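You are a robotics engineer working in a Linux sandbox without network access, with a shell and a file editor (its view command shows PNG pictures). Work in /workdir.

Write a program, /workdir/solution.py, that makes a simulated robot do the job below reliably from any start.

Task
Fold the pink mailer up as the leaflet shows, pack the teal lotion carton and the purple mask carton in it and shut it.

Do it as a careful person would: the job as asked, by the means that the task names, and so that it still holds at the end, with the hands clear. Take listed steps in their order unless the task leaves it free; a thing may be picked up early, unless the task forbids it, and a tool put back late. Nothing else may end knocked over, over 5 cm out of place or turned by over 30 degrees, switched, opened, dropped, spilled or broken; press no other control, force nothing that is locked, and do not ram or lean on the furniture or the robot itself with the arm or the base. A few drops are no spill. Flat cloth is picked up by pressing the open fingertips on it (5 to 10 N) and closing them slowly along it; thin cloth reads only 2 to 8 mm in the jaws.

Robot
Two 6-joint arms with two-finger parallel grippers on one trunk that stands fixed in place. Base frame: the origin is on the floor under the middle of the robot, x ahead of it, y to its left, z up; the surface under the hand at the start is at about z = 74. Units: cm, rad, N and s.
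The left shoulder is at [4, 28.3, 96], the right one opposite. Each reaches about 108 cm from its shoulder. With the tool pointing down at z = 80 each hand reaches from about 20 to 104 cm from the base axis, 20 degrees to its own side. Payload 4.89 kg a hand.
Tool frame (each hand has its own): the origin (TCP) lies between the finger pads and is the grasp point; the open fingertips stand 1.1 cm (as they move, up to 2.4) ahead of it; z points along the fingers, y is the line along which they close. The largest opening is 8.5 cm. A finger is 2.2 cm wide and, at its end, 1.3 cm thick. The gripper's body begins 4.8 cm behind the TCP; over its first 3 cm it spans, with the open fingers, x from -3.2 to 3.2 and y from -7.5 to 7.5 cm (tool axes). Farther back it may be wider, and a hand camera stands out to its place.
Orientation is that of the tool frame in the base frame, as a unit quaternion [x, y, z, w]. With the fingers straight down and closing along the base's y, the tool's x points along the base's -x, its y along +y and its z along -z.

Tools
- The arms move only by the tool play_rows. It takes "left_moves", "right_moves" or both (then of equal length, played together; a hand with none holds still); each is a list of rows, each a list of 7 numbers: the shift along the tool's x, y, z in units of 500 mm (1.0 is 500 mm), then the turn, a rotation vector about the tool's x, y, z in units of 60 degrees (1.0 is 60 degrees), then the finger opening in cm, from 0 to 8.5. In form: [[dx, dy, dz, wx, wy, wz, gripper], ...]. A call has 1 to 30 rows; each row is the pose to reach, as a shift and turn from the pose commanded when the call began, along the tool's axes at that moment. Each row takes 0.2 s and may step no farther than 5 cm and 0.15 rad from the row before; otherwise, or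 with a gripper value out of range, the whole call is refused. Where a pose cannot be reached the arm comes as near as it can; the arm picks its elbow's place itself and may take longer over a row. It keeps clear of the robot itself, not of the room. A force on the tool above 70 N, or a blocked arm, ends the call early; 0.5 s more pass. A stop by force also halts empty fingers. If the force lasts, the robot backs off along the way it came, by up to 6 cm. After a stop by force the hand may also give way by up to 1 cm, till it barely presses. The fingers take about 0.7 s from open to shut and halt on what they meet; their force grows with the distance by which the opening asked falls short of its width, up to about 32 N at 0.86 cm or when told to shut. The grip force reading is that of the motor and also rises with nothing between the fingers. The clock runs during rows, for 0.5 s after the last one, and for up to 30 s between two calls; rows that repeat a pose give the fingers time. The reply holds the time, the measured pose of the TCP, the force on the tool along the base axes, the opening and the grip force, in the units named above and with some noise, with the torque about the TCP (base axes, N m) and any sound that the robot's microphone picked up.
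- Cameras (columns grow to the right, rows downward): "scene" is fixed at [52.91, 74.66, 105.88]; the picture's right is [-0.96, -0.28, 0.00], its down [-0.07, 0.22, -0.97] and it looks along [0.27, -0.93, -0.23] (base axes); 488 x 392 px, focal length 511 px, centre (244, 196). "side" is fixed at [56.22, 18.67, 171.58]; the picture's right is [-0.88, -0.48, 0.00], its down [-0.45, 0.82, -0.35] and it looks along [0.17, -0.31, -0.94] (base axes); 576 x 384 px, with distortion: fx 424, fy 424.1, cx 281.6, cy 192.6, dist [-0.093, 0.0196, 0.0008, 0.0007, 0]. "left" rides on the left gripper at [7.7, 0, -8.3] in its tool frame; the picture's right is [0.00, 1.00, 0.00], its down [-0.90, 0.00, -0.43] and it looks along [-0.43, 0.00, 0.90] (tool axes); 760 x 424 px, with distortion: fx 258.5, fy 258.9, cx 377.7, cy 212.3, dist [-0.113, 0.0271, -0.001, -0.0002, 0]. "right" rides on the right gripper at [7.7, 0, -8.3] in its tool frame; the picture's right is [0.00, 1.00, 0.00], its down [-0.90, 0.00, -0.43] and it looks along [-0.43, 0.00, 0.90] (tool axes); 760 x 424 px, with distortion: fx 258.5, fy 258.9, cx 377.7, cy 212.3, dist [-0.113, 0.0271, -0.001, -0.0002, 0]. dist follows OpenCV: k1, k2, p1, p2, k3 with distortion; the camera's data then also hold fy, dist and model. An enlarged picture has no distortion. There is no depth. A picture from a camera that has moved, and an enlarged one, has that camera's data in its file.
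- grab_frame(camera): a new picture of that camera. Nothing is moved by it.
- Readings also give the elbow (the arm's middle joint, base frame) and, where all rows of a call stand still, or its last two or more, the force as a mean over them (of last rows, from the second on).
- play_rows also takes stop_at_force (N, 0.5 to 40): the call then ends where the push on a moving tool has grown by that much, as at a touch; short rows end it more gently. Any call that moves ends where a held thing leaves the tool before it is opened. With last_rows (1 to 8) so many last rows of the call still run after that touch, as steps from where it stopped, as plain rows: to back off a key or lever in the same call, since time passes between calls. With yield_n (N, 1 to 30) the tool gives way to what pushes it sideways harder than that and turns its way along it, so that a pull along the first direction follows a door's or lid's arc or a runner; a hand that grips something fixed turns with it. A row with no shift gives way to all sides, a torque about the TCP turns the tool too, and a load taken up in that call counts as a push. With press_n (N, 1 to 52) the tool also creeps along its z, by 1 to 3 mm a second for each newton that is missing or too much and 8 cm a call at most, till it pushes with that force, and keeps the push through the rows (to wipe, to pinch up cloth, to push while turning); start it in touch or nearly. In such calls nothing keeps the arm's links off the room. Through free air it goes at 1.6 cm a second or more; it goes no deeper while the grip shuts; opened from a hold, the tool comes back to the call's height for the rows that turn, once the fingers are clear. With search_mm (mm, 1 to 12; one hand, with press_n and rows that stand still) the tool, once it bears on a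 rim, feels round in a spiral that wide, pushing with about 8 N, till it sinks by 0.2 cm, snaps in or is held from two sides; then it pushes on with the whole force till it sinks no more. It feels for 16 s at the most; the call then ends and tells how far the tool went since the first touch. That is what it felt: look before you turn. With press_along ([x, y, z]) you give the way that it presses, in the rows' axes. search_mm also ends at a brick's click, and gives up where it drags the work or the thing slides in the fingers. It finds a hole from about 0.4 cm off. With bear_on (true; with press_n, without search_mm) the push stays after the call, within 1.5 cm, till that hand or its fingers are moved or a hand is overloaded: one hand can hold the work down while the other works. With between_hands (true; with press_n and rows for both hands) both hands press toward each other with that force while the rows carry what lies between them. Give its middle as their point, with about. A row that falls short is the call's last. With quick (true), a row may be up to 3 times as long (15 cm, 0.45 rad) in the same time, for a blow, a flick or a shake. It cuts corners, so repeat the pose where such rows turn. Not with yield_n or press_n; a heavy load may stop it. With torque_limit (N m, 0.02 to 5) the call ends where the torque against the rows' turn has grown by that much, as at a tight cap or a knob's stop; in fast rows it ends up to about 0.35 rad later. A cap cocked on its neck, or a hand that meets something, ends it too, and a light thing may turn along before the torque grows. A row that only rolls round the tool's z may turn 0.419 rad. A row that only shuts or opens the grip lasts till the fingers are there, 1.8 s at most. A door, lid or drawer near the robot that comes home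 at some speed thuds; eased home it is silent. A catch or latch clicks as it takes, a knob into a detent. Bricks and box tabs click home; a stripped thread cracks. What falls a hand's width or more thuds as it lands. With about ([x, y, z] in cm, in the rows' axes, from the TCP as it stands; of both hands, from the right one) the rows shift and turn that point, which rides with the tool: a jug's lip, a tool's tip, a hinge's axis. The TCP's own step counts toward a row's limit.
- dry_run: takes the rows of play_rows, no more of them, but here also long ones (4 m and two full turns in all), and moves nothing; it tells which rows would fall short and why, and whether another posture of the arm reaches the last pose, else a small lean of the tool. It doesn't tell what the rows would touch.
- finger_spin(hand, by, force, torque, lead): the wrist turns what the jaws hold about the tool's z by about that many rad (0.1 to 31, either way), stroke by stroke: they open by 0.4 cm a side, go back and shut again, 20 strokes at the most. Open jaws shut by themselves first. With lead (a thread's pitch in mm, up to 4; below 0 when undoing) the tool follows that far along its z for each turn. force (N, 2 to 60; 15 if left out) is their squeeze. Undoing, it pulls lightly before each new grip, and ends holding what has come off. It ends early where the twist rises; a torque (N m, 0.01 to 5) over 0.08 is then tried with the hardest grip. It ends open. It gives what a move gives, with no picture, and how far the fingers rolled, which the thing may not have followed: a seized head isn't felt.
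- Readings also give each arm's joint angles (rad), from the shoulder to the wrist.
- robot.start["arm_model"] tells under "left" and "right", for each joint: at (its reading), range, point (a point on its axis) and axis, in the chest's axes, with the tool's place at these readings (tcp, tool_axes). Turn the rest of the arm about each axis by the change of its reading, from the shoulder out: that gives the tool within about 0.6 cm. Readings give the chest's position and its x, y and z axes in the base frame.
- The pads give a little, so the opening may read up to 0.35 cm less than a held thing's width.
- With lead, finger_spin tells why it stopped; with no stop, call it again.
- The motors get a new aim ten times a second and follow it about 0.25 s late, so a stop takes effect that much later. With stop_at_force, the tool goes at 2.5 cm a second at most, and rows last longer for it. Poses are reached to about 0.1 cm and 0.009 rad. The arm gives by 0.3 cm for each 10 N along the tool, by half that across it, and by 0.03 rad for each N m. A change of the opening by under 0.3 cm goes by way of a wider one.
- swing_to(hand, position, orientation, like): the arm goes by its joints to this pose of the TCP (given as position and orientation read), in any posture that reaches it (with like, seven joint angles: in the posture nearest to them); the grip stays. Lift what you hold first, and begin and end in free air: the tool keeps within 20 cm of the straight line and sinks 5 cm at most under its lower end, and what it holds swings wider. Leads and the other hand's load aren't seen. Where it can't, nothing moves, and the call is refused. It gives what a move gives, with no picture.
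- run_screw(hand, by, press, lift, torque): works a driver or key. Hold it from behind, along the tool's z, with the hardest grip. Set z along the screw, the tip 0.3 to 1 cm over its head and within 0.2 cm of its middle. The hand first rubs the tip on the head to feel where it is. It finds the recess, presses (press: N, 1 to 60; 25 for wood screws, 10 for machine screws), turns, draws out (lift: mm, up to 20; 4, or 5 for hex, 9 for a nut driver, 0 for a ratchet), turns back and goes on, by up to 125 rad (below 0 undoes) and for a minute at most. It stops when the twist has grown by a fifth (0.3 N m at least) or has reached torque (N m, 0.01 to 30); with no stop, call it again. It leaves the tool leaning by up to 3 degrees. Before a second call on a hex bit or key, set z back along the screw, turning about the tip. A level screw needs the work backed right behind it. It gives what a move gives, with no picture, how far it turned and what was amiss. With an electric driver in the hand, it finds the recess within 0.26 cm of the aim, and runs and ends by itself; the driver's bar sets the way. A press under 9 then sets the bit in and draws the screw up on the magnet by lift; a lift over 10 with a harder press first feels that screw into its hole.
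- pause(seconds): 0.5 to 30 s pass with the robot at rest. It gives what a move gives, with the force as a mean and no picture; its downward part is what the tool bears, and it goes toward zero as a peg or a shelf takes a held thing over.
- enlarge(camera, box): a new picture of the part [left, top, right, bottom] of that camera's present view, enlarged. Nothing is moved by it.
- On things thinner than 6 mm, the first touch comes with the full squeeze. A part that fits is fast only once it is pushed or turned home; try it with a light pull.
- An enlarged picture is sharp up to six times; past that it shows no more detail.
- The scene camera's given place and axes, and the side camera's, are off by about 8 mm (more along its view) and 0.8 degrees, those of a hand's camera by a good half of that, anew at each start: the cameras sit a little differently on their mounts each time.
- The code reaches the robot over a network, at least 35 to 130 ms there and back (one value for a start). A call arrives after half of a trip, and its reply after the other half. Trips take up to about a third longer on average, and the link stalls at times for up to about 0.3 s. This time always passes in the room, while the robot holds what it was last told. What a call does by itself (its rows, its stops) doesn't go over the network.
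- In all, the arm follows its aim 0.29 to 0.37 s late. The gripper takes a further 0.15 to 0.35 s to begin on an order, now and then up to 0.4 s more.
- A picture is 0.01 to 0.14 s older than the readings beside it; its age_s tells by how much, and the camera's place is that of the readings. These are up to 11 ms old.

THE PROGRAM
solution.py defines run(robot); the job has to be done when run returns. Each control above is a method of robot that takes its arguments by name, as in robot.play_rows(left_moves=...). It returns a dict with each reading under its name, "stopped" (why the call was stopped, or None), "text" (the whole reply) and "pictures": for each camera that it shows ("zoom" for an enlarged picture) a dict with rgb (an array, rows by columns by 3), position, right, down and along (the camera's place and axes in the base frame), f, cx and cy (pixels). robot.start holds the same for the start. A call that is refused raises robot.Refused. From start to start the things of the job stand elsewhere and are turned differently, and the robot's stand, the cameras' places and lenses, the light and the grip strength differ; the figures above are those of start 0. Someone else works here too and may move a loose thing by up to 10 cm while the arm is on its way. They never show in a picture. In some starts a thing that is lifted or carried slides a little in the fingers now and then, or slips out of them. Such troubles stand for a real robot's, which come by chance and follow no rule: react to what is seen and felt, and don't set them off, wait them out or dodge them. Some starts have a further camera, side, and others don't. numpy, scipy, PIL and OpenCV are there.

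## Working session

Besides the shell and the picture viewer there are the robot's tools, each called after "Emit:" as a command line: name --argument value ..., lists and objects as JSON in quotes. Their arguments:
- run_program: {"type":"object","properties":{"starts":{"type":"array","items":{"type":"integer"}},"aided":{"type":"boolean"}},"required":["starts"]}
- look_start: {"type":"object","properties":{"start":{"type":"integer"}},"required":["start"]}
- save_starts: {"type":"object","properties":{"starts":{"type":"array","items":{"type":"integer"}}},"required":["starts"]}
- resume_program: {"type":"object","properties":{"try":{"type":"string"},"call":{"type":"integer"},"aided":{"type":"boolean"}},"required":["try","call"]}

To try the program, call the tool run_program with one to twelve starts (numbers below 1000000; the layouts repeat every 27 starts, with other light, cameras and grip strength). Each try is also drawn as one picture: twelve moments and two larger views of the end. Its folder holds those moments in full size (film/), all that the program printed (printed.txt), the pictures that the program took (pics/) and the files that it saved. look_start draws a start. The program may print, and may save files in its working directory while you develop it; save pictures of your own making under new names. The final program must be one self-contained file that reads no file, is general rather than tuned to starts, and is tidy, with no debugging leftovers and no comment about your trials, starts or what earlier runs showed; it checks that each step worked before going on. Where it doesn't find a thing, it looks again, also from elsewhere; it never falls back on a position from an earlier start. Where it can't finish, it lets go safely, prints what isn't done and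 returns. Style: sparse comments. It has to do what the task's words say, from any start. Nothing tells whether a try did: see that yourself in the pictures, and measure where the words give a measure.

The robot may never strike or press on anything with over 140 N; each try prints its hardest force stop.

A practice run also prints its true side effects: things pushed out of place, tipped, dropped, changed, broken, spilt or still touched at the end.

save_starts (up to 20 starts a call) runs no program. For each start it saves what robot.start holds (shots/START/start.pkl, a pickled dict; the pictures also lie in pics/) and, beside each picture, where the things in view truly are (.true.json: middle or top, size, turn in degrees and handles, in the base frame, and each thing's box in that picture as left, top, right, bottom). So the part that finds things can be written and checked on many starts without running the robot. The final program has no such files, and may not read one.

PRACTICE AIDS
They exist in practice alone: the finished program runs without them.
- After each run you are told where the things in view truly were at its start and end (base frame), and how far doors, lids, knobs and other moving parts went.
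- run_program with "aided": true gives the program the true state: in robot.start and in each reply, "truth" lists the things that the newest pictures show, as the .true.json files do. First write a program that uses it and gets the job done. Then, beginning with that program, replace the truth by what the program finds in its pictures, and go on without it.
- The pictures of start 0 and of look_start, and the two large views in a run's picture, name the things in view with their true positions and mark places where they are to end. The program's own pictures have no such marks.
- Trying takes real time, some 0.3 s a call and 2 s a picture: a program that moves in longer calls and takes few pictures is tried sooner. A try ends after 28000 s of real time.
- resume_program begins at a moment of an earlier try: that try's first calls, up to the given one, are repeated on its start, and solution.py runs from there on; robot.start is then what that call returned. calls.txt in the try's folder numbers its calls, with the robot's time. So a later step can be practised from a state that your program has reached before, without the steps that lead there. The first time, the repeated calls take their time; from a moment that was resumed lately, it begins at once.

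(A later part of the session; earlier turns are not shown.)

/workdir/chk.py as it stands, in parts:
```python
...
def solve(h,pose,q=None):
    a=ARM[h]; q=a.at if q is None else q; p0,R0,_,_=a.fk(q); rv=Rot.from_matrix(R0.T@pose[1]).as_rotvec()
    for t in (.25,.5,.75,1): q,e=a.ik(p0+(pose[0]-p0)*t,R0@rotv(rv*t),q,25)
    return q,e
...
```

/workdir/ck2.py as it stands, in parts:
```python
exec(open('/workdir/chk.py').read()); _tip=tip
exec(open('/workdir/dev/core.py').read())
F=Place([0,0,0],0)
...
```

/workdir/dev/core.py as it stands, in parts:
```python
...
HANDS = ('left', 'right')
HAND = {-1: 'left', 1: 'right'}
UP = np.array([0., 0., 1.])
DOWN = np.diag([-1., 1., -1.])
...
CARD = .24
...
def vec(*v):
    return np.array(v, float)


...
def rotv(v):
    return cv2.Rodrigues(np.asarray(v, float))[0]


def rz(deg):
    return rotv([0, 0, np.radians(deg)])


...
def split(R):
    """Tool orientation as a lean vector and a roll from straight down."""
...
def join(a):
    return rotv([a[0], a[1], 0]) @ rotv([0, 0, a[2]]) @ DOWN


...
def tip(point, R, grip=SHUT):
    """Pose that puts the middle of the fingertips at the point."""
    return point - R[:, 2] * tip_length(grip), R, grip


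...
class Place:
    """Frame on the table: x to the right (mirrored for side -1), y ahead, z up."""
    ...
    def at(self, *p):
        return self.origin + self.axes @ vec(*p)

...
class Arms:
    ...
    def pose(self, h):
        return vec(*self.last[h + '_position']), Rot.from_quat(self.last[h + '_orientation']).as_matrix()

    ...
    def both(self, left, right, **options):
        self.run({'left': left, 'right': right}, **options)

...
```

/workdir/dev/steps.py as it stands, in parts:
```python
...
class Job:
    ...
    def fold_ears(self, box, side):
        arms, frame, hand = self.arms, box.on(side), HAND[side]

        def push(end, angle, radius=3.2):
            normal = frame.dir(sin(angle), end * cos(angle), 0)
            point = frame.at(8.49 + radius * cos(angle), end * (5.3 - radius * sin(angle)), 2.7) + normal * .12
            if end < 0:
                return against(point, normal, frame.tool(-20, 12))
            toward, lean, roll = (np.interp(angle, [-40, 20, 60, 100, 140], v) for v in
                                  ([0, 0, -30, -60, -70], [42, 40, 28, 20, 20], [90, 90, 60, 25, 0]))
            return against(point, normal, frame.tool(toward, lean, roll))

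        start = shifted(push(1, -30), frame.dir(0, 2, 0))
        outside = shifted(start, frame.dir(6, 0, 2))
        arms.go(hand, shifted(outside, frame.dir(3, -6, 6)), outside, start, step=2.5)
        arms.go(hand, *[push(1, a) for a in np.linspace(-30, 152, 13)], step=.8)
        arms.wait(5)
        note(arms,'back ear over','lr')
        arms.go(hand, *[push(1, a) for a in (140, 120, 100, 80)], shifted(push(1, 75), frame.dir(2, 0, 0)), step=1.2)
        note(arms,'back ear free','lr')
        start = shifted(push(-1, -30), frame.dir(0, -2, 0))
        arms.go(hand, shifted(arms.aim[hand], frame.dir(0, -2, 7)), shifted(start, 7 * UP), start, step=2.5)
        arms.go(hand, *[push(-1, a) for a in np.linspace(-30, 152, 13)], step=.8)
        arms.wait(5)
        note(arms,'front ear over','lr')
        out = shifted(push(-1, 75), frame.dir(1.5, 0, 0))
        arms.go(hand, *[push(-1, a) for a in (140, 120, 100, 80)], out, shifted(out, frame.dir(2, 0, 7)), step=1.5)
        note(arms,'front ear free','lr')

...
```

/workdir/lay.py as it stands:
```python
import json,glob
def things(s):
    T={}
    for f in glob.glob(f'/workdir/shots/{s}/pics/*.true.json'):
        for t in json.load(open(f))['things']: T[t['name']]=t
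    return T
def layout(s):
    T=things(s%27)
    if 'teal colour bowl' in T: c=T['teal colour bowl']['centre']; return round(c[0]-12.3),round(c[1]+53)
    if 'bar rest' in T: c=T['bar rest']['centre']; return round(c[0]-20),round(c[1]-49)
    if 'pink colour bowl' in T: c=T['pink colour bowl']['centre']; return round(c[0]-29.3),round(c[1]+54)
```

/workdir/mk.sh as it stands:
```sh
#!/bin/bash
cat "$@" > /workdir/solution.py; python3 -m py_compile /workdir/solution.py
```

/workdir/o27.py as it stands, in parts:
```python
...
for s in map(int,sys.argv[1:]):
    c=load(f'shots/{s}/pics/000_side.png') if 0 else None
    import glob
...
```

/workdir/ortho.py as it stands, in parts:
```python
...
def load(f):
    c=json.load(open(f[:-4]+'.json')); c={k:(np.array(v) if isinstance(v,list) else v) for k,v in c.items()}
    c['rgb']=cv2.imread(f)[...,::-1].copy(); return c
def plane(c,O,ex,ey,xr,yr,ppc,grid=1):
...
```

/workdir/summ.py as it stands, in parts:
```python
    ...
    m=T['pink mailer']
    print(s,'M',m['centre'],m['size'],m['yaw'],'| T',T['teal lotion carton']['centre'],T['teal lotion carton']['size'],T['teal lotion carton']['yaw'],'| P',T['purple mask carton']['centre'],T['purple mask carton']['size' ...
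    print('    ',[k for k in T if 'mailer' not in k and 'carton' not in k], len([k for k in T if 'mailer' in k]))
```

View /workdir/m.png

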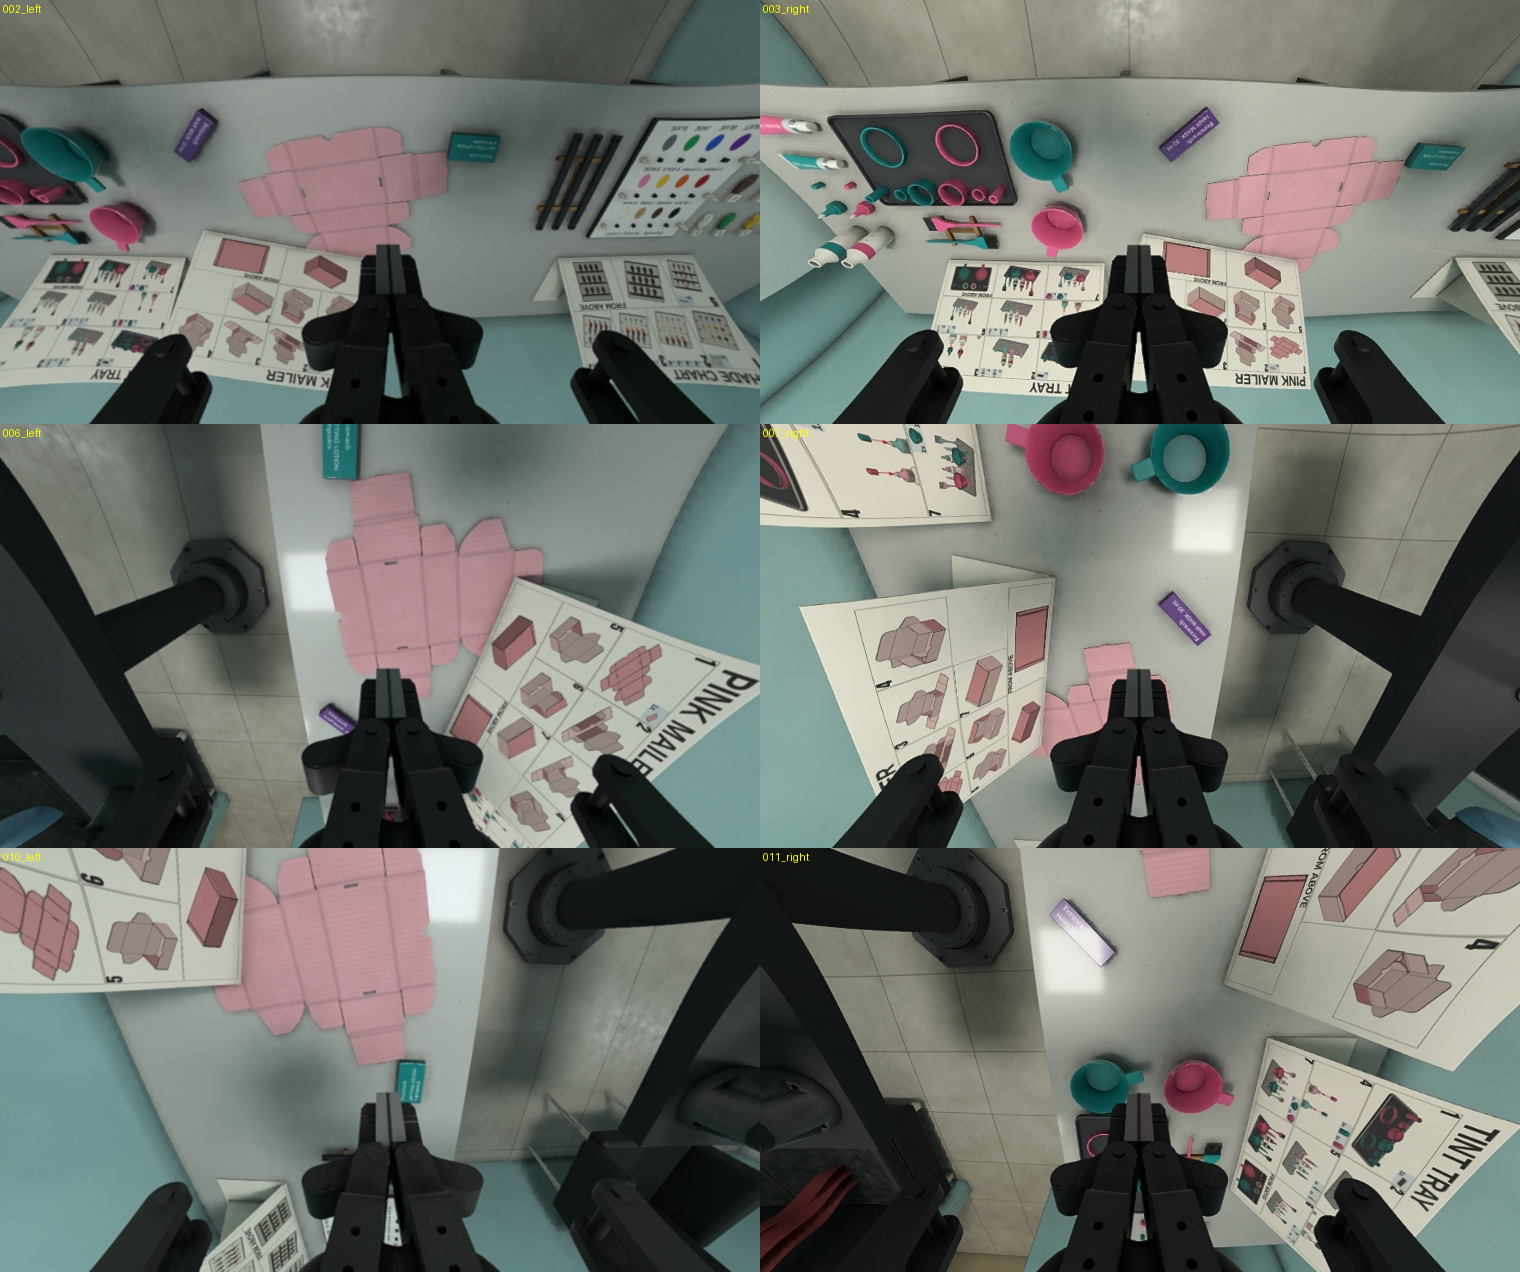

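```bash
cd /workdir; cat >> lay.py <<'E'
    if 'clamp bar' in T: c=T['clamp bar']['centre']; return round(c[0]-20),5*round((c[1]-47)/5)
    return 53,0
E
python3 - <<'E'
from lay import *
from ortho import *
ims=[]
for s in range(27):
    e,o=layout(s); print(s,e,o,end=' | ')
    c=load(f'shots/{s}/pics/000_side.png')
    im=plane(c,np.array([e,o,74.]),np.array([0,-1.,0]),np.array([1.,0,0]),(-50,52),(-3,50),3.6,0)
    for x,col in((30,(255,0,0)),(40,(0,0,255))): cv2.line(im,(0,int((50-x)*3.6)),(1000,int((50-x)*3.6)),col,1)
    cv2.putText(im,f'{s} e{e} o{o}',(3,185),0,.6,(255,255,0),2); ims.append(im)
ims.append(ims[0]*0)
cv2.imwrite('m2.png',np.vstack([np.hstack(ims[i:i+4]) for i in range(0,28,4)])[...,::-1])
E
```

```text
0 58 0 | 1 58 0 | 2 63 0 | 3 63 10 | 4 53 0 | 5 53 0 | 6 53 -5 | 7 58 10 | 8 53 5 | 9 53 0 | 10 58 0 | 11 53 0 | 12 68 -5 | 13 53 10 | 14 63 15 | 15 53 10 | 16 58 0 | 17 58 15 | 18 53 5 | 19 58 10 | 20 58 10 | 21 58 0 | 22 53 0 | 23 53 10 | 24 53 10 | 25 53 -5 | 26 58 -5 | 
```

View /workdir/m2.png

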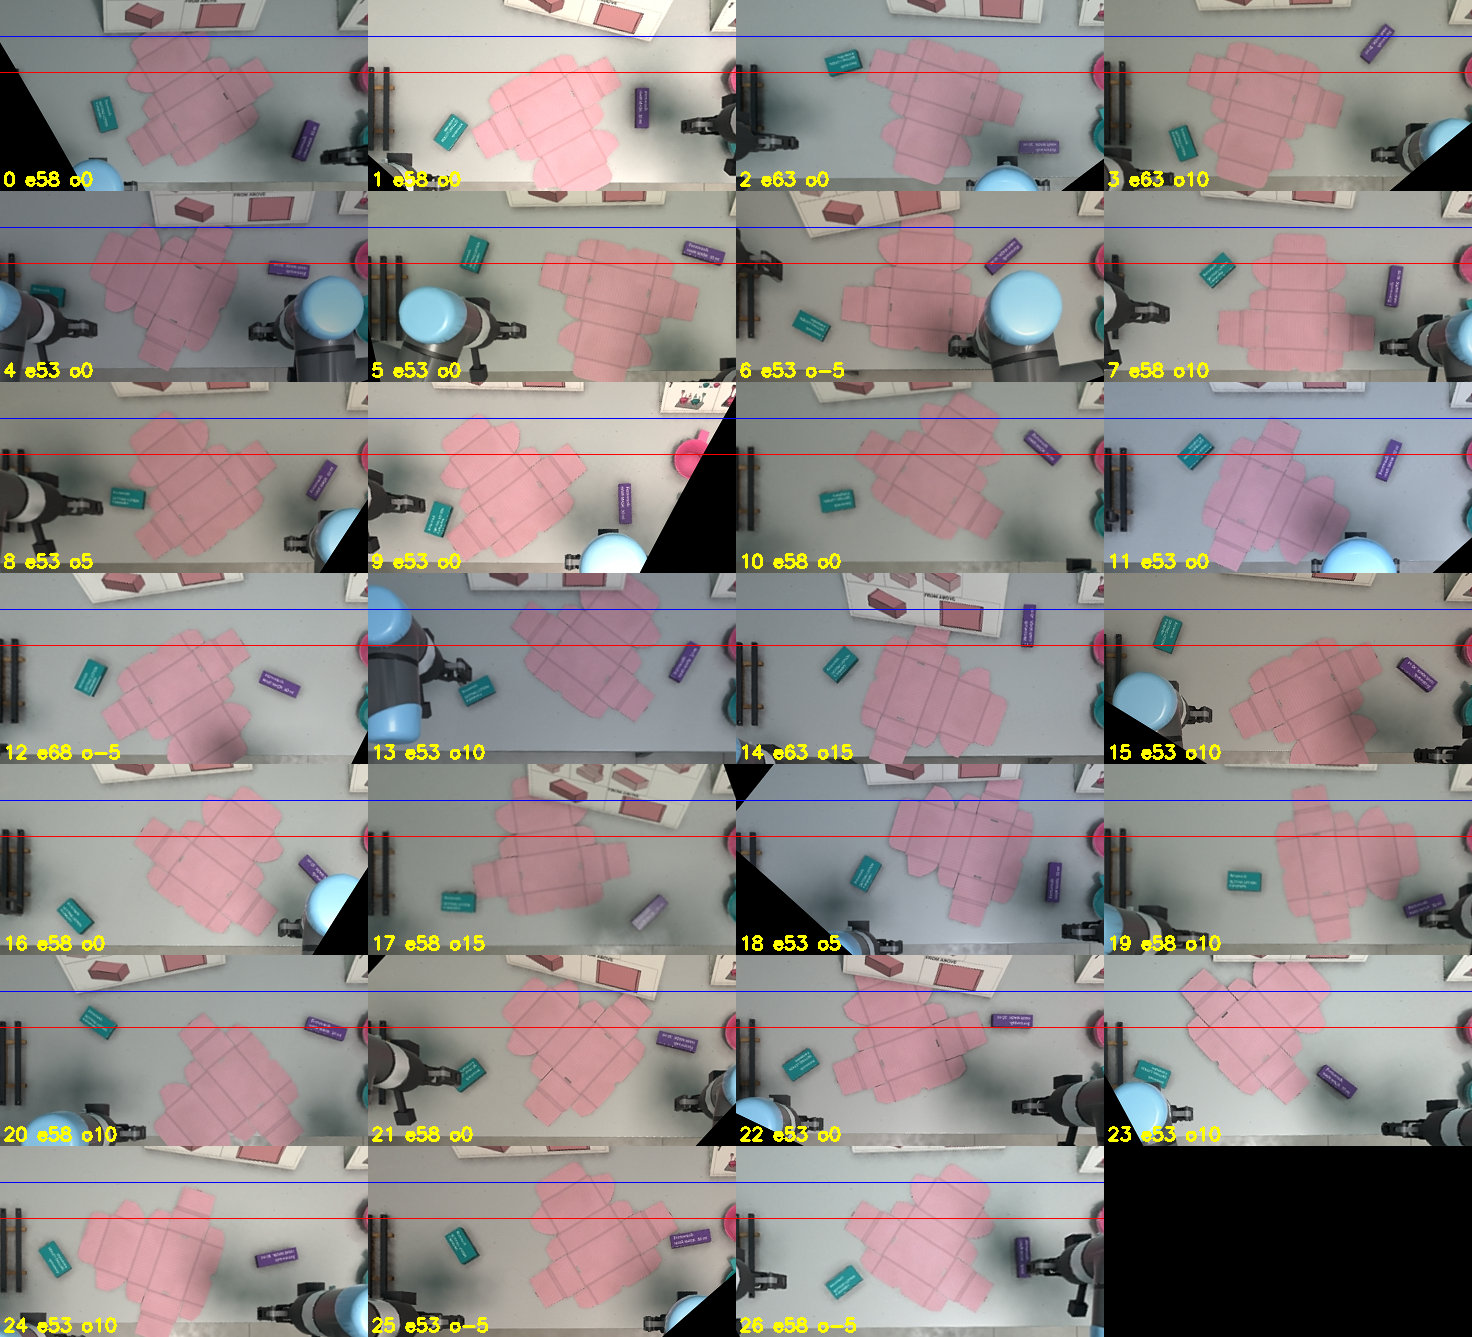

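```bash
cd /workdir; cat > dev/see.py <<'E'


def mirrored(half):
    return half + [(-x, y) for x, y in half[::-1]]


def mailer_panels():
    """Name: (parent, point on the crease, way out from it, outline in the flat blank)."""
    panels = {
        'base': (None, None, None, mirrored([(8.82, -5.15), (8.82, 5.15)])),
        'front': ('base', (0, -5.15), (0, -1), mirrored([(1.2, -11.2), (8.49, -11.2), (8.49, -5.15)]) + [(0, -10.3)]),
        'back': ('base', (0, 5.15), (0, 1), mirrored([(8.49, 5.15), (8.49, 11.24)])),
        'lid': ('back', (0, 11.24), (0, 1), mirrored([(7.7, 11.24), (7.7, 21.2)])),
        'flap': ('lid', (0, 21.2), (0, 1), mirrored([(7.4, 21.2), (7.2, 25.3), (6.5, 26.3), (5.5, 26.6)]))}
    panels['front'][3].insert(0, panels['front'][3].pop())
    ear = [(8.49, 5.45), (12.8, 5.45), (13.05, 5.75), (13.05, 9.5), (10.8, 10.9), (8.49, 11.1)]
    for side, name in HAND.items():
        for part, parent, outline in (
                ('front ear', 'front', [(x, -y) for x, y in ear]), ('back ear', 'back', ear),
                ('outer', 'base', [(8.82, -5.25), (14.92, -5.25), (14.92, 5.25), (8.82, 5.25)]),
                ('top', name + ' outer', [(14.92, -4.92), (15.6, -4.92), (15.6, 4.92), (14.92, 4.92)]),
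                ('inner', name + ' top', [(15.6, -4.92), (21.45, -4.65), (21.45, 4.65), (15.6, 4.92)]),
                ('wing', 'lid', [(7.7, 11.4), (9.3, 12.1), (10.8, 13.2), (12, 14.6), (12.6, 16), (12.6, 18.7), (7.7, 20.7)])):
            panels[f'{name} {part}'] = parent, (side * outline[0][0], 0), (side, 0), [(side * x, y) for x, y in outline]
    return panels


PANELS = mailer_panels()


class Shape:
    """Flat faces whose place follows from a state: x, y, z, yaw, pitch, roll and crease angles."""

    def __init__(self, colour, thickness=0.):
        self.colour, self.thickness = colour, thickness
        faces = self.faces({})
        self.first = np.cumsum([0] + [len(f) for f in faces[:-1]])
        marks = [(k, first + i, first + (i + 1) % len(face), t)
                 for k, (face, first) in enumerate(zip(faces, self.first)) for i in range(len(face))
                 for t in np.linspace(0, 1, int(np.linalg.norm(face[(i + 1) % len(face)] - face[i]) / .45) + 1, endpoint=False)]
        self.face, self.start, self.end, self.part = (np.array(column) for column in zip(*marks))

    def corners(self, state):
        R = rz(state['yaw']) @ rotv(np.radians([state.get('roll', 0), state.get('pitch', 0), 0]))
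        return np.vstack(self.faces(state)) @ R.T + vec(state['x'], state['y'], state['z'])

    def rim(self, state):
        corners = self.corners(state)
        return corners[self.start] + self.part[:, None] * (corners[self.end] - corners[self.start])

    def skin(self, state, view):
        """Shift from each rim point to the surface that the camera sees, and the rim's direction."""
        corners = self.corners(state)
        a, b, c = (corners[self.first + i] for i in range(3))
        normals = np.cross(b - a, c - a)
        normals *= (np.sign(((view.position - a) * normals).sum(1)) / np.linalg.norm(normals, axis=1))[:, None]
        return normals[self.face] * self.thickness / 2, corners[self.end] - corners[self.start]

    def silhouette(self, pixels, view, scale=1):
        mask = np.zeros([n * scale for n in view.hidden.shape], np.uint8)
        fixed = np.round(((np.clip(pixels, -999, 1999) + .5) * scale - .5) * 8).astype(np.int32)
        for k in range(len(self.first)):
            cv2.fillPoly(mask, [fixed[self.face == k]], 1, shift=3)
        return mask


class Mailer(Shape):
    def faces(self, state):
        frames, faces = {None: (np.eye(3), UP * CARD / 2)}, []
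        for name, (parent, point, way, outline) in PANELS.items():
            R, t = frames[parent]
            if parent and state.get(name):
                fold, pivot = rotv(vec(way[1], -way[0], 0) * np.radians(state[name])), vec(*point, 0)
                R, t = R @ fold, R @ (pivot - fold @ pivot) + t
            frames[name] = R, t
            faces.append(np.array(outline) @ R[:, :2].T + t)
        return faces


class Carton(Shape):
    def __init__(self, name, colour, *size):
        self.name, self.size = name, vec(*size)
        super().__init__(colour)

    def faces(self, state):
        ring = np.array([(1, 1, 0), (-1, 1, 0), (-1, -1, 0), (1, -1, 0)]) * self.size / 2
        low, high = ring, ring + UP * self.size[2]
        return [high] + [np.array([low[i - 1], low[i], high[i], high[i - 1]]) for i in range(4)]


MAILER = Mailer('pink', CARD)
TEAL, PURPLE = Carton('teal lotion carton', 'teal', 9, 5, 1.8), Carton('purple mask carton', 'purple', 11, 3.4, 1.9)


def ramp(x, low, high):
    return np.clip((x - low) / (high - low), 0, 1).astype(np.float32)


def sample(image, pixels, outside=0.):
    flat = pixels.reshape(-1, pixels.shape[-2], 2).astype(np.float32)
    return np.vstack([cv2.remap(image, rows, None, cv2.INTER_LINEAR, borderValue=outside)
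                      for rows in np.array_split(flat, len(flat) // 30000 + 1)]).reshape(pixels.shape[:-1])


class Camera:
    def __init__(self):
        self.mount, self.white = np.zeros(6), None


class View:
    def __init__(self, picture, camera):
        self.camera, self.position = camera, vec(*picture['position'])
        self.axes = np.array([picture['right'], picture['down'], picture['along']], float).T
        self.lens = picture['f'], picture.get('fy', picture['f']), picture['cx'], picture['cy'], *picture.get('dist', [0] * 5)
        rgb = cv2.GaussianBlur(picture['rgb'].astype(np.float32), (0, 0), .6)
        if camera.white is None:
            tint = np.log((rgb + 8) / (rgb[..., 1:2] + 8))
            grey = (np.abs(tint).max(2) < .22) & (rgb[..., 1] > np.median(rgb[..., 1]))
            camera.white = np.median(rgb[grey], axis=0)
        r, g, b = cv2.split(rgb / camera.white)
        self.light, self.red, self.blue = (r + g + b) / 3, np.log((r + .05) / (g + .05)), np.log((b + .05) / (g + .05))
        dark = cv2.morphologyEx((np.maximum(np.maximum(r, g), b) < .3).astype(np.uint8), cv2.MORPH_OPEN, np.ones((7, 7)))
        dark &= (np.abs(self.red) < .3) & (np.abs(self.blue) < .3)
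        self.hidden = cv2.dilate(cv2.morphologyEx(dark, cv2.MORPH_CLOSE, np.ones((15, 15))), np.ones((5, 5))).astype(np.float32)
        self.colours = {
            'pink': (ramp(self.red, .1, .2) * ramp(self.red, .95, .8) * ramp(self.blue, .34, .24), r - g),
            'teal': (ramp(self.red, -.25, -.55) * ramp(np.abs(self.blue), .4, .3), ramp(self.red, -.05, -.8)),
            'purple': (ramp(self.blue - .3 * np.abs(self.red), .12, .3) * ramp(self.red, -.05, .05), ramp(self.blue, .05, .6))}

    def project(self, points):
        fx, fy, cx, cy, k1, k2, p1, p2, k3 = self.lens
        mount = self.camera.mount
        axes, origin = self.axes @ rotv(mount[3:]), self.position + self.axes @ mount[:3]
        x, y, z = np.moveaxis((points - origin.astype(points.dtype)) @ axes.astype(points.dtype), -1, 0)
        z = np.maximum(z, .35 * np.hypot(x, y) + 1e-3)
        x, y = x / z, y / z
        r = x * x + y * y
        k = 1 + r * (k1 + r * (k2 + r * k3)) + 2 * (p1 * y + p2 * x)
        return np.stack([fx * (x * k + p2 * r) + cx, fy * (y * k + p1 * r) + cy], -1)

    def votes(self, colour):
        return (2 * self.colours[colour][0] - 1) * (1 - self.hidden)


def border(shape, state, view):
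    """Rim points on the outline of the shape in this view, with their pixels and outward normals."""
    skin, along = shape.skin(state, view)
    rim = shape.rim(state) + skin
    pixels = view.project(rim)
    normals = (view.project(rim + .01 * along) - pixels) @ [[0, 1], [-1, 0]]
    normals /= np.linalg.norm(normals, axis=1)[:, None] + 1e-9
    mask = shape.silhouette(pixels, view, 3)

    def covered(by):
        return sample(mask, (pixels + by * normals)[None] * 3 + 1, 1)[0] > 0

    normals[covered(.9)] *= -1
    keep = np.flatnonzero(covered(-2.5) & ~covered(.9) & ~covered(3.5) & (shape.part > 0))
    return keep, skin[keep], pixels[keep], normals[keep]


def edges(shape, state, view, reach):
    """Where the colour really ends, along the normals of the shape's outline."""
    keep, skin, pixels, normals = border(shape, state, view)
    if not len(keep):
        return keep, skin, pixels, normals, 0
    steps = np.arange(-reach - 3, reach + 3.1, .5)
    lines = pixels[:, None] + steps[:, None] * normals[:, None]
    member, level = (sample(image, lines) for image in view.colours[shape.colour])
    hidden = sample(view.hidden, lines, 1)
    fall = level[:, 4:-8] - level[:, 8:-4]
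    fits = (member[:, 1:-11] > .5) & (member[:, 11:-1] < .5) & (hidden[:, 1:-11] + hidden[:, 11:-1] == 0)
    best = np.argmax(fall * fits * (1 - .5 * np.abs(steps[6:-6]) / reach), axis=1)
    near = np.abs(np.arange(fall.shape[1]) - best[:, None]) <= 3
    weights = np.maximum(fall - .4 * (fall * near).max(1)[:, None], 0) * near + 1e-9
    found = pixels + normals * (weights @ steps[6:-6] / weights.sum(1))[:, None]
    good = fits[np.arange(len(best)), best]
    return keep[good], skin[good], found[good], normals[good], (hidden[:, np.abs(steps) < 3].max(1) == 0).sum()


def fit(shape, views, guess, spread, calibrate=False, reaches=(12, 8, 6, 4, 3, 3)):
    """Refine the entries of the state named in spread; also gives the share of the outline that matches."""
    names, cameras = list(spread), list({id(v.camera): v.camera for v in views}.values()) if calibrate else []
    sigma = np.r_[[spread[n] for n in names], np.tile([.5, .5, .5, .01, .01, .01], len(cameras))]
    prior = np.r_[[guess.get(n, 0) for n in names], np.zeros(6 * len(cameras))]
    now = np.zeros(len(sigma))

    def state_at(scaled):
        values = prior + scaled * sigma
        for camera, mount in zip(cameras, values[len(names):].reshape(-1, 6)):
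            camera.mount = mount
        return {**guess, **dict(zip(names, map(float, values)))}

    def misses(scaled):
        rim = shape.rim(state_at(scaled))
        return np.concatenate([((view.project(rim[keep] + skin) - found) * normals).sum(1)
                               for view, (keep, skin, found, normals, _) in zip(views, seen)])

    for reach in reaches:
        seen = [edges(shape, state_at(now), view, reach) for view in views]
        miss = misses(now)
        slopes = np.column_stack([(misses(now + 1e-3 * e) - miss) / 1e-3 for e in np.eye(len(now))])
        step = np.zeros(len(now))
        for _ in range(4):
            weights = .2 / (1 + ((miss + slopes @ step) / (reach / 5)) ** 2)
            step = -np.linalg.solve(slopes.T * weights @ slopes + np.eye(len(now)), slopes.T @ (weights * miss) + now)
        now += step
    matched = (np.abs(misses(now)) < 1.5).sum()
    return state_at(now), matched / max(sum(s[-1] for s in seen), 40)


def search(shape, views, state, xs, ys, yaws):
    """Coarse place of a shape: its colour just inside the outline and none just outside."""
    grid = np.stack(np.meshgrid(xs, ys, 0.), -1).reshape(-1, 1, 3).astype(np.float32)
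    score, local = np.zeros((len(yaws), len(grid))), {**state, 'x': 0, 'y': 0, 'yaw': 0}
    rim = shape.rim(local)
    for view in views:
        keep, _, pixels, normals = border(shape, state, view)
        pick = slice(None, None, len(keep) // 70 + 1)
        keep, normals, placed = keep[pick], normals[pick], shape.rim(state)[keep[pick]]
        ray = placed - view.position
        ray /= np.linalg.norm(ray, axis=1)[:, None]
        out = normals @ view.axes[:, :2].T
        out -= ray * (out[:, 2] / np.minimum(ray[:, 2], -.3))[:, None]
        out = 1.2 * out / np.linalg.norm(out, axis=1)[:, None] @ rz(state['yaw'])
        points, signs = np.vstack([rim[keep] - out, rim[keep] + out]), np.repeat([1., -1.], len(keep))
        votes = cv2.GaussianBlur(view.votes(shape.colour), (0, 0), 2)
        for k, yaw in enumerate(yaws if len(keep) else ()):
            score[k] += sample(votes, view.project(grid + (points @ rz(yaw).T).astype(np.float32))) @ signs / len(signs)
    k, i = np.unravel_index(score.argmax(), score.shape)
    return {**state, 'x': float(grid[i, 0, 0]), 'y': float(grid[i, 0, 1]), 'yaw': float(yaws[k])}
E
cat > vt.py <<'E'
import glob,json,time,sys
exec(open('/workdir/dev/core.py').read()); exec(open('/workdir/dev/see.py').read())
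np.set_printoptions(precision=2, suppress=True, linewidth=170)
from lay import things,layout
def pic(f):
    c=json.load(open(f[:-4]+'.json')); c['rgb']=cv2.imread(f)[...,::-1].copy(); return c
def views_of(files,cams=None):
    cams=cams or {h:Camera() for h in HANDS}; o=[]
    for f in files:
        p=pic(f); v=View(p,cams['left' if 'left' in f else 'right']); v.rgb=p['rgb']; o.append(v)
    return o,cams
def overlay(v,items,zoom=1,crop=None):
    im=cv2.resize(v.rgb,None,fx=zoom,fy=zoom,interpolation=cv2.INTER_CUBIC); P=[]
    for shape,st in items:
        keep,skin,px,n=border(shape,st,v); k2,_,found,_,_=edges(shape,st,v,3); P+=list(v.project(shape.rim(st)))
        for p in px: cv2.circle(im,tuple(np.round(((p+.5)*zoom-.5)*8).astype(int)),8,(0,0,255),-1,cv2.LINE_AA,3)
        for p in found: cv2.circle(im,tuple(np.round(((p+.5)*zoom-.5)*8).astype(int)),6,(255,255,0),-1,cv2.LINE_AA,3)
    if crop:
        c=(np.min(P,0)+np.max(P,0))/2*zoom; im=cv2.getRectSubPix(im,crop,tuple(map(float,c)))
    return im
def tile(ims,n,out='m.png'):
    ims=list(ims)+[ims[0]*0]*(-len(ims)%n)
    cv2.imwrite(out,np.vstack([np.hstack(ims[i:i+n]) for i in range(0,len(ims),n)])[...,::-1])
def fmt(st): return ' '.join(f'{k}={v:.2f}' for k,v in st.items())
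E
python3 - <<'E'
exec(open('vt.py').read())
for s in (2,13,17,23):
    fs=sorted(glob.glob(f'runs/031_start{s}/pics/*.png'))[-6:]; V,cams=views_of(fs); T=things(s)
    t=time.time()
    st=search(MAILER,V[:2],dict(x=78,y=0,z=74,yaw=0),np.arange(56,100,2.),np.arange(-35,36,2.),np.arange(-180,180,8.)); t1=time.time()
    st,q=fit(MAILER,V[:2],st,dict(x=9,y=9,yaw=20)); print(s,fmt(st),round(q,2),T['pink mailer']['centre'],T['pink mailer']['yaw'],round(t1-t,1),round(time.time()-t1,1))
    st,q=fit(MAILER,V,st,dict(x=9,y=9,yaw=20,z=1),True); print('  cal',fmt(st),round(q,2),*[np.r_[c.mount[:3],np.degrees(c.mount[3:])] for c in cams.values()],cams['left'].white)
    it=[(MAILER,st)]
    for C in (TEAL,PURPLE):
        c=search(C,V[:2],dict(x=78,y=0,z=74,yaw=0),np.arange(54,108,1.5),np.arange(-55,56,1.5),np.arange(0,180,15.))
        c,q=fit(C,V,c,dict(x=9,y=9,yaw=20),reaches=(7,5,4,3,3)); print('  ',C.name,fmt(c),round(q,2),T[C.name]['centre'],T[C.name]['yaw']); it.append((C,c))
    if s==2: tile([overlay(v,it,3,(760,640)) for v in V[:4]],2)
E
```

```text
2 x=87.87 y=-7.39 z=74.00 yaw=72.29 0.59 [88.3, -7.7, 74.1] 72.0 1.4 0.2
  cal x=88.35 y=-7.67 z=73.62 yaw=72.23 0.98 [ 0.05  0.02  0.11 -0.33 -0.16  0.03] [ 0.05  0.14  0.07  0.61  0.42 -0.64] [169.95 174.79 179.83]
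   teal lotion carton x=73.84 y=-54.16 z=74.00 yaw=77.91 0.25 [95.0, 20.2, 74.9] 107.0
   purple mask carton x=71.69 y=-33.54 z=74.00 yaw=89.63 0.42 [71.5, -33.9, 74.9] 90.0
13 x=77.61 y=-0.09 z=74.00 yaw=-127.31 0.8 [77.7, 0.1, 74.2] -127.0 1.4 0.1
  cal x=77.53 y=-0.04 z=74.06 yaw=-126.88 0.87 [0.03 0.12 0.49 0.11 0.06 0.22] [-0.28 -0.22  0.32 -0.14  0.4  -0.2 ] [175.36 185.67 195.33]
   teal lotion carton x=69.44 y=29.11 z=74.00 yaw=117.01 0.76 [69.3, 29.1, 74.9] -63.0
   purple mask carton x=77.22 y=-27.65 z=74.00 yaw=150.25 0.9 [77.3, -27.7, 74.9] -30.0
17 x=79.46 y=14.57 z=74.00 yaw=-81.66 0.57 [79.0, 14.4, 74.3] -81.0 1.5 0.1
  cal x=78.94 y=14.40 z=73.77 yaw=-81.21 0.8 [-0.32 -0.1   0.18  0.2  -0.07  0.14] [ 0.13  0.04 -0.31  0.57  0.03 -0.39] [134.68 139.45 134.14]
   teal lotion carton x=70.18 y=39.86 z=74.00 yaw=86.75 0.58 [70.0, 39.8, 74.9] -93.0
   purple mask carton x=67.30 y=-12.93 z=74.00 yaw=132.90 0.56 [67.3, -12.7, 74.9] -46.0
23 x=81.12 y=20.84 z=74.00 yaw=-138.20 0.53 [80.5, 20.6, 74.3] -137.0 1.4 0.1
  cal x=80.90 y=20.67 z=73.64 yaw=-138.17 0.9 [-0.1  -0.19 -0.02  0.25  0.15 -0.28] [ 0.31  0.06  0.97  0.98 -0.7   0.  ] [196.08 201.25 201.79]
   teal lotion carton x=70.52 y=45.83 z=74.00 yaw=68.70 0.51 [70.3, 46.1, 74.9] 68.0
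   purple mask carton x=67.96 y=-4.39 z=74.00 yaw=51.87 0.65 [67.7, -4.5, 74.9] -128.0
```

View /workdir/m.png

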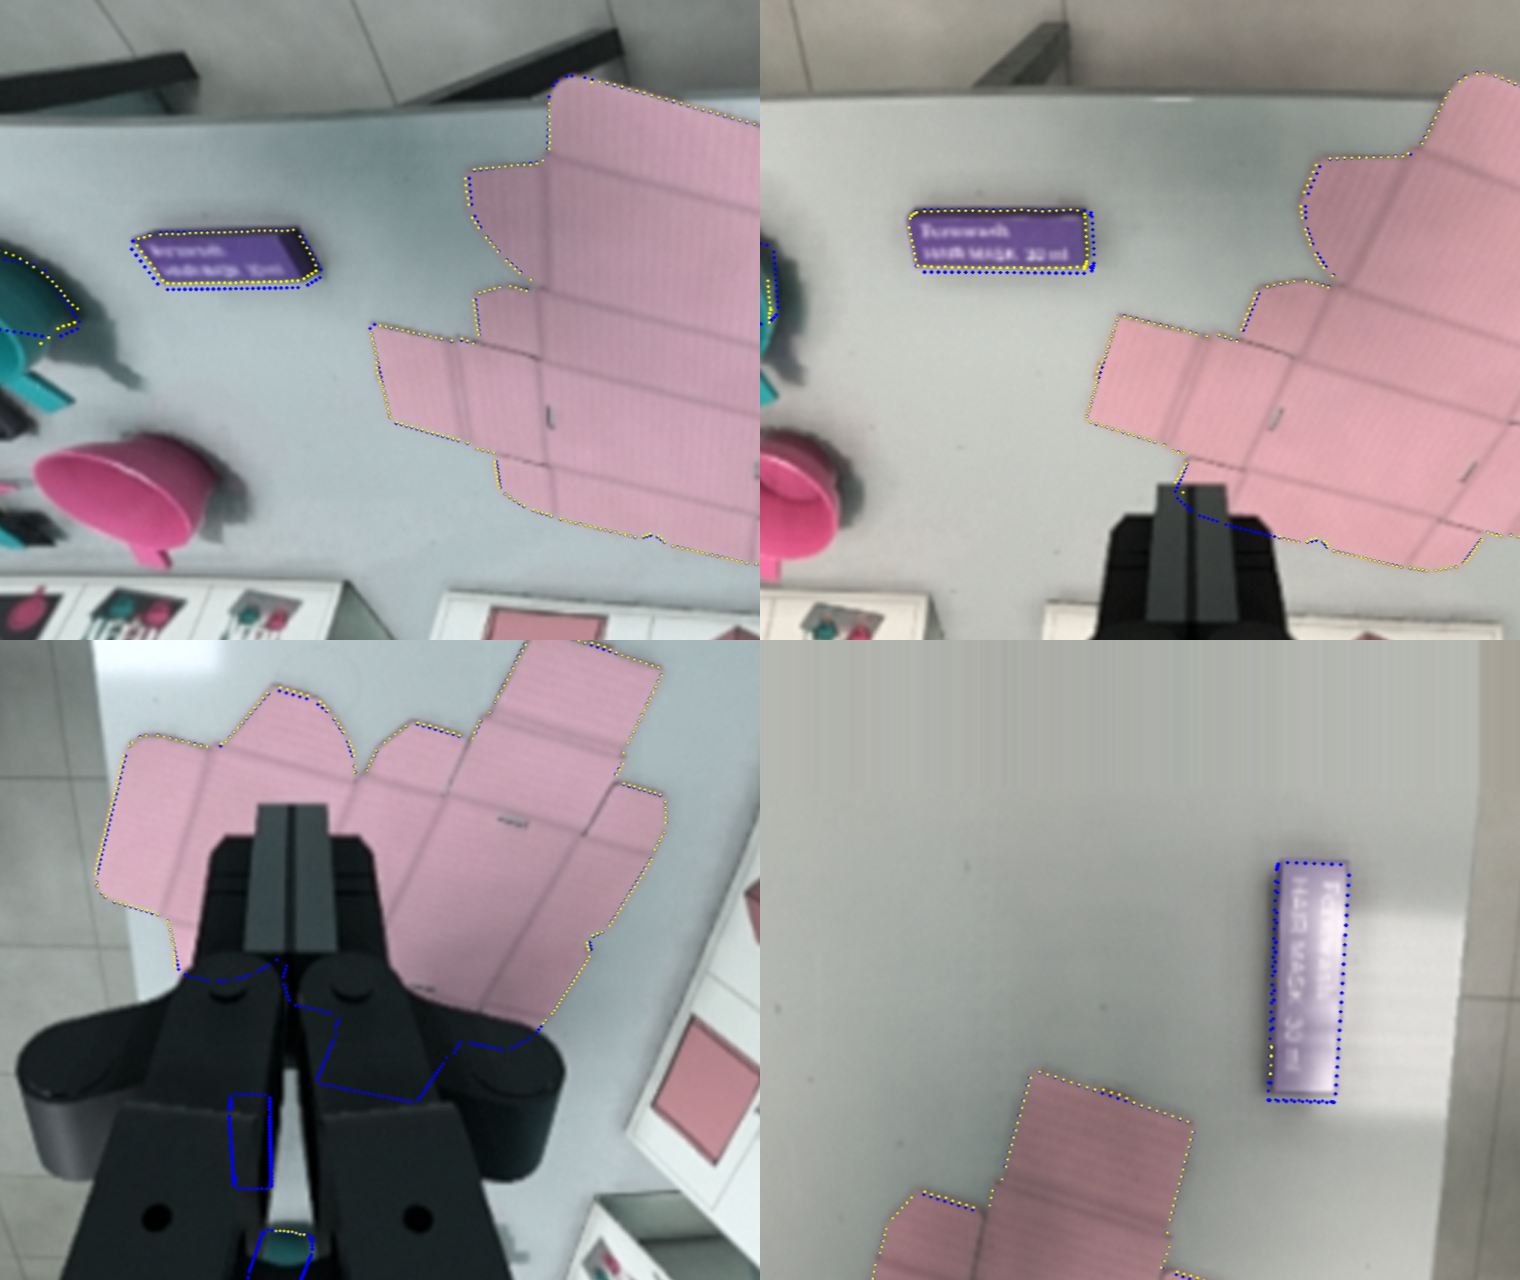

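```bash
cd /workdir; for s in 0 2 13 17; do python3 -c "
import json
for h in ('left','right'):
    c=json.load(open('shots/$s/pics/000_%s.json'%h)); print($s,{k:c[k] for k in ('f','fy','cx','cy','dist')})"; done
cat > dev/s2.py <<'E'

def run(robot):
    A=Arms(robot)
    b=Place([76.1,-19.8,74],76); f=Place([0,0,74],-90,1)
    for k,(dx,dy) in enumerate(((0,0),)):
        A.both([tip(vec(55,35,112),DOWN)],[tip(vec(60,-19,112),DOWN)],settle=3)
    p=robot.grab_frame(camera='right')['pictures']['right']; v=View(p,Camera())
    for x,y,h in ((14,0,11),(-14,0,11),(9,-7,8),(9,8,8),(8,17,8),(3,23,8),(0,-8,6),(0,6,25)):
        u=v.project(b.at(x,y,0)); r=h*258/50
        robot.enlarge(camera='right',box=[int(max(0,u[0]-r*1.79)),int(max(0,u[1]-r)),int(u[0]+r*1.79),int(u[1]+r)])
E
./mk.sh dev/core.py dev/see.py dev/s2.py
```

```text
0 {'f': 258.5, 'fy': 258.9, 'cx': 377.7, 'cy': 212.3, 'dist': [-0.113, 0.0271, -0.001, -0.0002, 0]}
0 {'f': 258.5, 'fy': 258.9, 'cx': 377.7, 'cy': 212.3, 'dist': [-0.113, 0.0271, -0.001, -0.0002, 0]}
2 {'f': 258.5, 'fy': 258.9, 'cx': 377.7, 'cy': 212.3, 'dist': [-0.113, 0.0271, -0.001, -0.0002, 0]}
2 {'f': 258.5, 'fy': 258.9, 'cx': 377.7, 'cy': 212.3, 'dist': [-0.113, 0.0271, -0.001, -0.0002, 0]}
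13 {'f': 258.5, 'fy': 258.9, 'cx': 377.7, 'cy': 212.3, 'dist': [-0.113, 0.0271, -0.001, -0.0002, 0]}
13 {'f': 258.5, 'fy': 258.9, 'cx': 377.7, 'cy': 212.3, 'dist': [-0.113, 0.0271, -0.001, -0.0002, 0]}
17 {'f': 258.5, 'fy': 258.9, 'cx': 377.7, 'cy': 212.3, 'dist': [-0.113, 0.0271, -0.001, -0.0002, 0]}
17 {'f': 258.5, 'fy': 258.9, 'cx': 377.7, 'cy': 212.3, 'dist': [-0.113, 0.0271, -0.001, -0.0002, 0]}
```

Emit:
run_program --starts '[5]'

```text
start 5: the program ran to its end; ended at 4 s after 10 calls; force stops 0; side effects: none; picture: runs/032_start5/film.png
truly, at the start (base frame, cm): pink mailer middle [76.1, -19.8, 74.1], turned 76.0 degrees; teal lotion carton middle [84.9, 19.5, 74.9], turned -20.0 degrees; pink mailer inside top [75.7, -19.7, 74.3], turned 76.0 degrees; purple mask carton middle [84.9, -42.8, 74.9], turned -107.0 degrees; pink mailer right lid wing middle [62.6, -6.3, 74.1], turned to 0.0 degrees (shut 90.0, open 0.0); pink mailer right back ear middle [70.8, -7.5, 74.1], turned to 0.0 degrees (shut 90.0, open 0.0); pink mailer right inner wall middle [80.5, -1.8, 74.1], turned to -0.0 degrees (shut 90.0, open 0.0); pink mailer right wall top middle [79.7, -5.0, 74.1], turned to -0.0 degrees (shut 90.0, open 0.0); pink mailer left lid wing middle [58.0, -25.6, 74.1], turned to 0.0 degrees (shut 90.0, open 0.0); pink mailer tuck flap middle [52.9, -14.2, 74.1], turned to -0.0 degrees (shut 90.0, open 0.0); pink mailer lid middle [60.3, -16.0, 74.1], turned to -0.0 degrees (shut 90.0, open 0.0); pink mailer right outer wall middle [78.9, -8.3, 74.1], turned to -0.0 degrees (shut 90.0, open 0.0); pink mailer left back ear middle [65.7, -28.4, 74.1], turned to 0.0 degrees (shut 90.0, open 0.0); pink mailer back wall middle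 [68.1, -17.9, 74.1], turned to -0.0 degrees (shut 90.0, open 0.0); pink mailer left inner wall middle [71.7, -37.9, 74.1], turned to -0.0 degrees (shut 90.0, open 0.0); pink mailer left wall top middle [72.5, -34.7, 74.1], turned to -0.0 degrees (shut 90.0, open 0.0)
truly, at the end (base frame, cm): pink mailer middle [76.1, -19.8, 74.1], turned 76.0 degrees; teal lotion carton middle [84.9, 19.5, 74.9], turned -20.0 degrees; pink mailer inside top [75.7, -19.7, 74.3], turned 76.0 degrees; purple mask carton middle [84.9, -42.8, 74.9], turned -107.0 degrees; pink mailer lid middle [60.3, -16.0, 74.1], turned to -0.0 degrees (shut 90.0, open 0.0); pink mailer left lid wing middle [58.0, -25.6, 74.1], turned to 0.0 degrees (shut 90.0, open 0.0); pink mailer back wall middle [68.1, -17.9, 74.1], turned to -0.0 degrees (shut 90.0, open 0.0); pink mailer tuck flap middle [52.9, -14.2, 74.1], turned to -0.0 degrees (shut 90.0, open 0.0); pink mailer left back ear middle [65.7, -28.4, 74.1], turned to 0.0 degrees (shut 90.0, open 0.0); pink mailer right lid wing middle [62.6, -6.3, 74.1], turned to 0.0 degrees (shut 90.0, open 0.0); clamp bar middle [73.0, 39.8, 75.4], turned 0.0 degrees; pink mailer right back ear middle [70.8, -7.5, 74.1], turned to 0.0 degrees (shut 90.0, open 0.0); clamp bar middle [73.0, 44.0, 75.4], turned 0.0 degrees; pink mailer left outer wall middle [73.3, -31.4, 74.1], turned to -0.0 degrees (shut 90.0, open 0.0); bar rest middle [73.0, 44.0, 74.5], turned 0.0 degrees; clamp bar middle [73.0, 48.2, 75.4], turned 0.0 degrees
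truly, parts that move: pink mailer right lid wing turns from 90 (shut) to 0 (open) degrees: 0 at the start, 0 to 0 on the way, 0 at the end; pink mailer right back ear turns from 90 (shut) to 0 (open) degrees: 0 at the start, 0 to 0 on the way, 0 at the end; pink mailer right inner wall turns from 90 (shut) to 0 (open) degrees: -0 at the start, -0 to -0 on the way, -0 at the end; pink mailer right wall top turns from 90 (shut) to 0 (open) degrees: -0 at the start, -0 to -0 on the way, -0 at the end; pink mailer left lid wing turns from 90 (shut) to 0 (open) degrees: 0 at the start, 0 to 0 on the way, 0 at the end; pink mailer tuck flap turns from 90 (shut) to 0 (open) degrees: -0 at the start, -0 to -0 on the way, -0 at the end; pink mailer lid turns from 90 (shut) to 0 (open) degrees: -0 at the start, -0 to -0 on the way, -0 at the end; pink mailer right outer wall turns from 90 (shut) to 0 (open) degrees: -0 at the start, -0 to -0 on the way, -0 at the end
```

```bash
cd /workdir; python3 - <<'E'
exec(open('vt.py').read())
fs=sorted(glob.glob('runs/032_start5/pics/*.png')); 
n=[f for f in fs if 'right' in f or 'left' in f]; z=[f for f in fs if 'zoom' in f]; print(n,z, {k:v for k,v in pic(z[0]).items() if k!='rgb'},pic(z[0])['rgb'].shape)
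V,cams=views_of(n)
st,q=fit(MAILER,V,dict(x=76.1,y=-19.8,z=74,yaw=76),dict(x=.03,y=.03,yaw=.5),True); print(fmt(st),q,cams['right'].mount)
Z,_=views_of(z,cams); B=Place([st['x'],st['y'],74],st['yaw'])
def ortho(v,x0,x1,y0,y1,k):
    X,Y=np.meshgrid(np.arange(x0,x1,1/k),np.arange(y1,y0,-1/k)); P=B.origin+np.stack([X,Y,0*X+.24],-1)@B.axes.T
    im=cv2.remap(v.rgb,v.project(P).astype(np.float32),None,cv2.INTER_CUBIC)
    for _,_,_,o in PANELS.values(): cv2.polylines(im,[np.round((np.array(o)-[x0,y1])*[k,-k]*8).astype(np.int32)],True,(0,0,255),1,cv2.LINE_AA,3)
    for x in range(x0,x1):
        for y in range(y0,y1): cv2.circle(im,((x-x0)*k,(y1-y)*k),1,(0,0,0),-1)
        cv2.putText(im,str(x),((x-x0)*k,12),0,.4,(0,0,0))
    for y in range(y0,y1): cv2.putText(im,str(y),(0,(y1-y)*k),0,.4,(0,0,0))
    return im
tile([ortho(Z[0],8,23,-6,6,48),ortho(Z[2],-1,14,-13,-1,48),ortho(Z[3],2,17,3,15,48),ortho(Z[4],2,17,15,27,48)],2)
E
```

```text
['runs/032_start5/pics/000_left.png', 'runs/032_start5/pics/000_right.png', 'runs/032_start5/pics/002_right.png'] ['runs/032_start5/pics/003_zoom.png', 'runs/032_start5/pics/004_zoom.png', 'runs/032_start5/pics/005_zoom.png', 'runs/032_start5/pics/006_zoom.png', 'runs/032_start5/pics/007_zoom.png', 'runs/032_start5/pics/008_zoom.png', 'runs/032_start5/pics/009_zoom.png', 'runs/032_start5/pics/010_zoom.png'] {'position': [52.39, -19.01, 122.8], 'right': [0.0027, 1.0, 0.0025], 'down': [0.9046, -0.0035, 0.4261], 'along': [0.4261, 0.0011, -0.9046], 'f': 910.0, 'cx': 160.1, 'cy': 147.7, 'age_s': 0.098} (422, 760, 3)
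x=76.10 y=-19.80 z=74.00 yaw=76.16 0.9785553047404063 [ 0.43  0.13 -0.76 -0.01 -0.01  0.  ]
```

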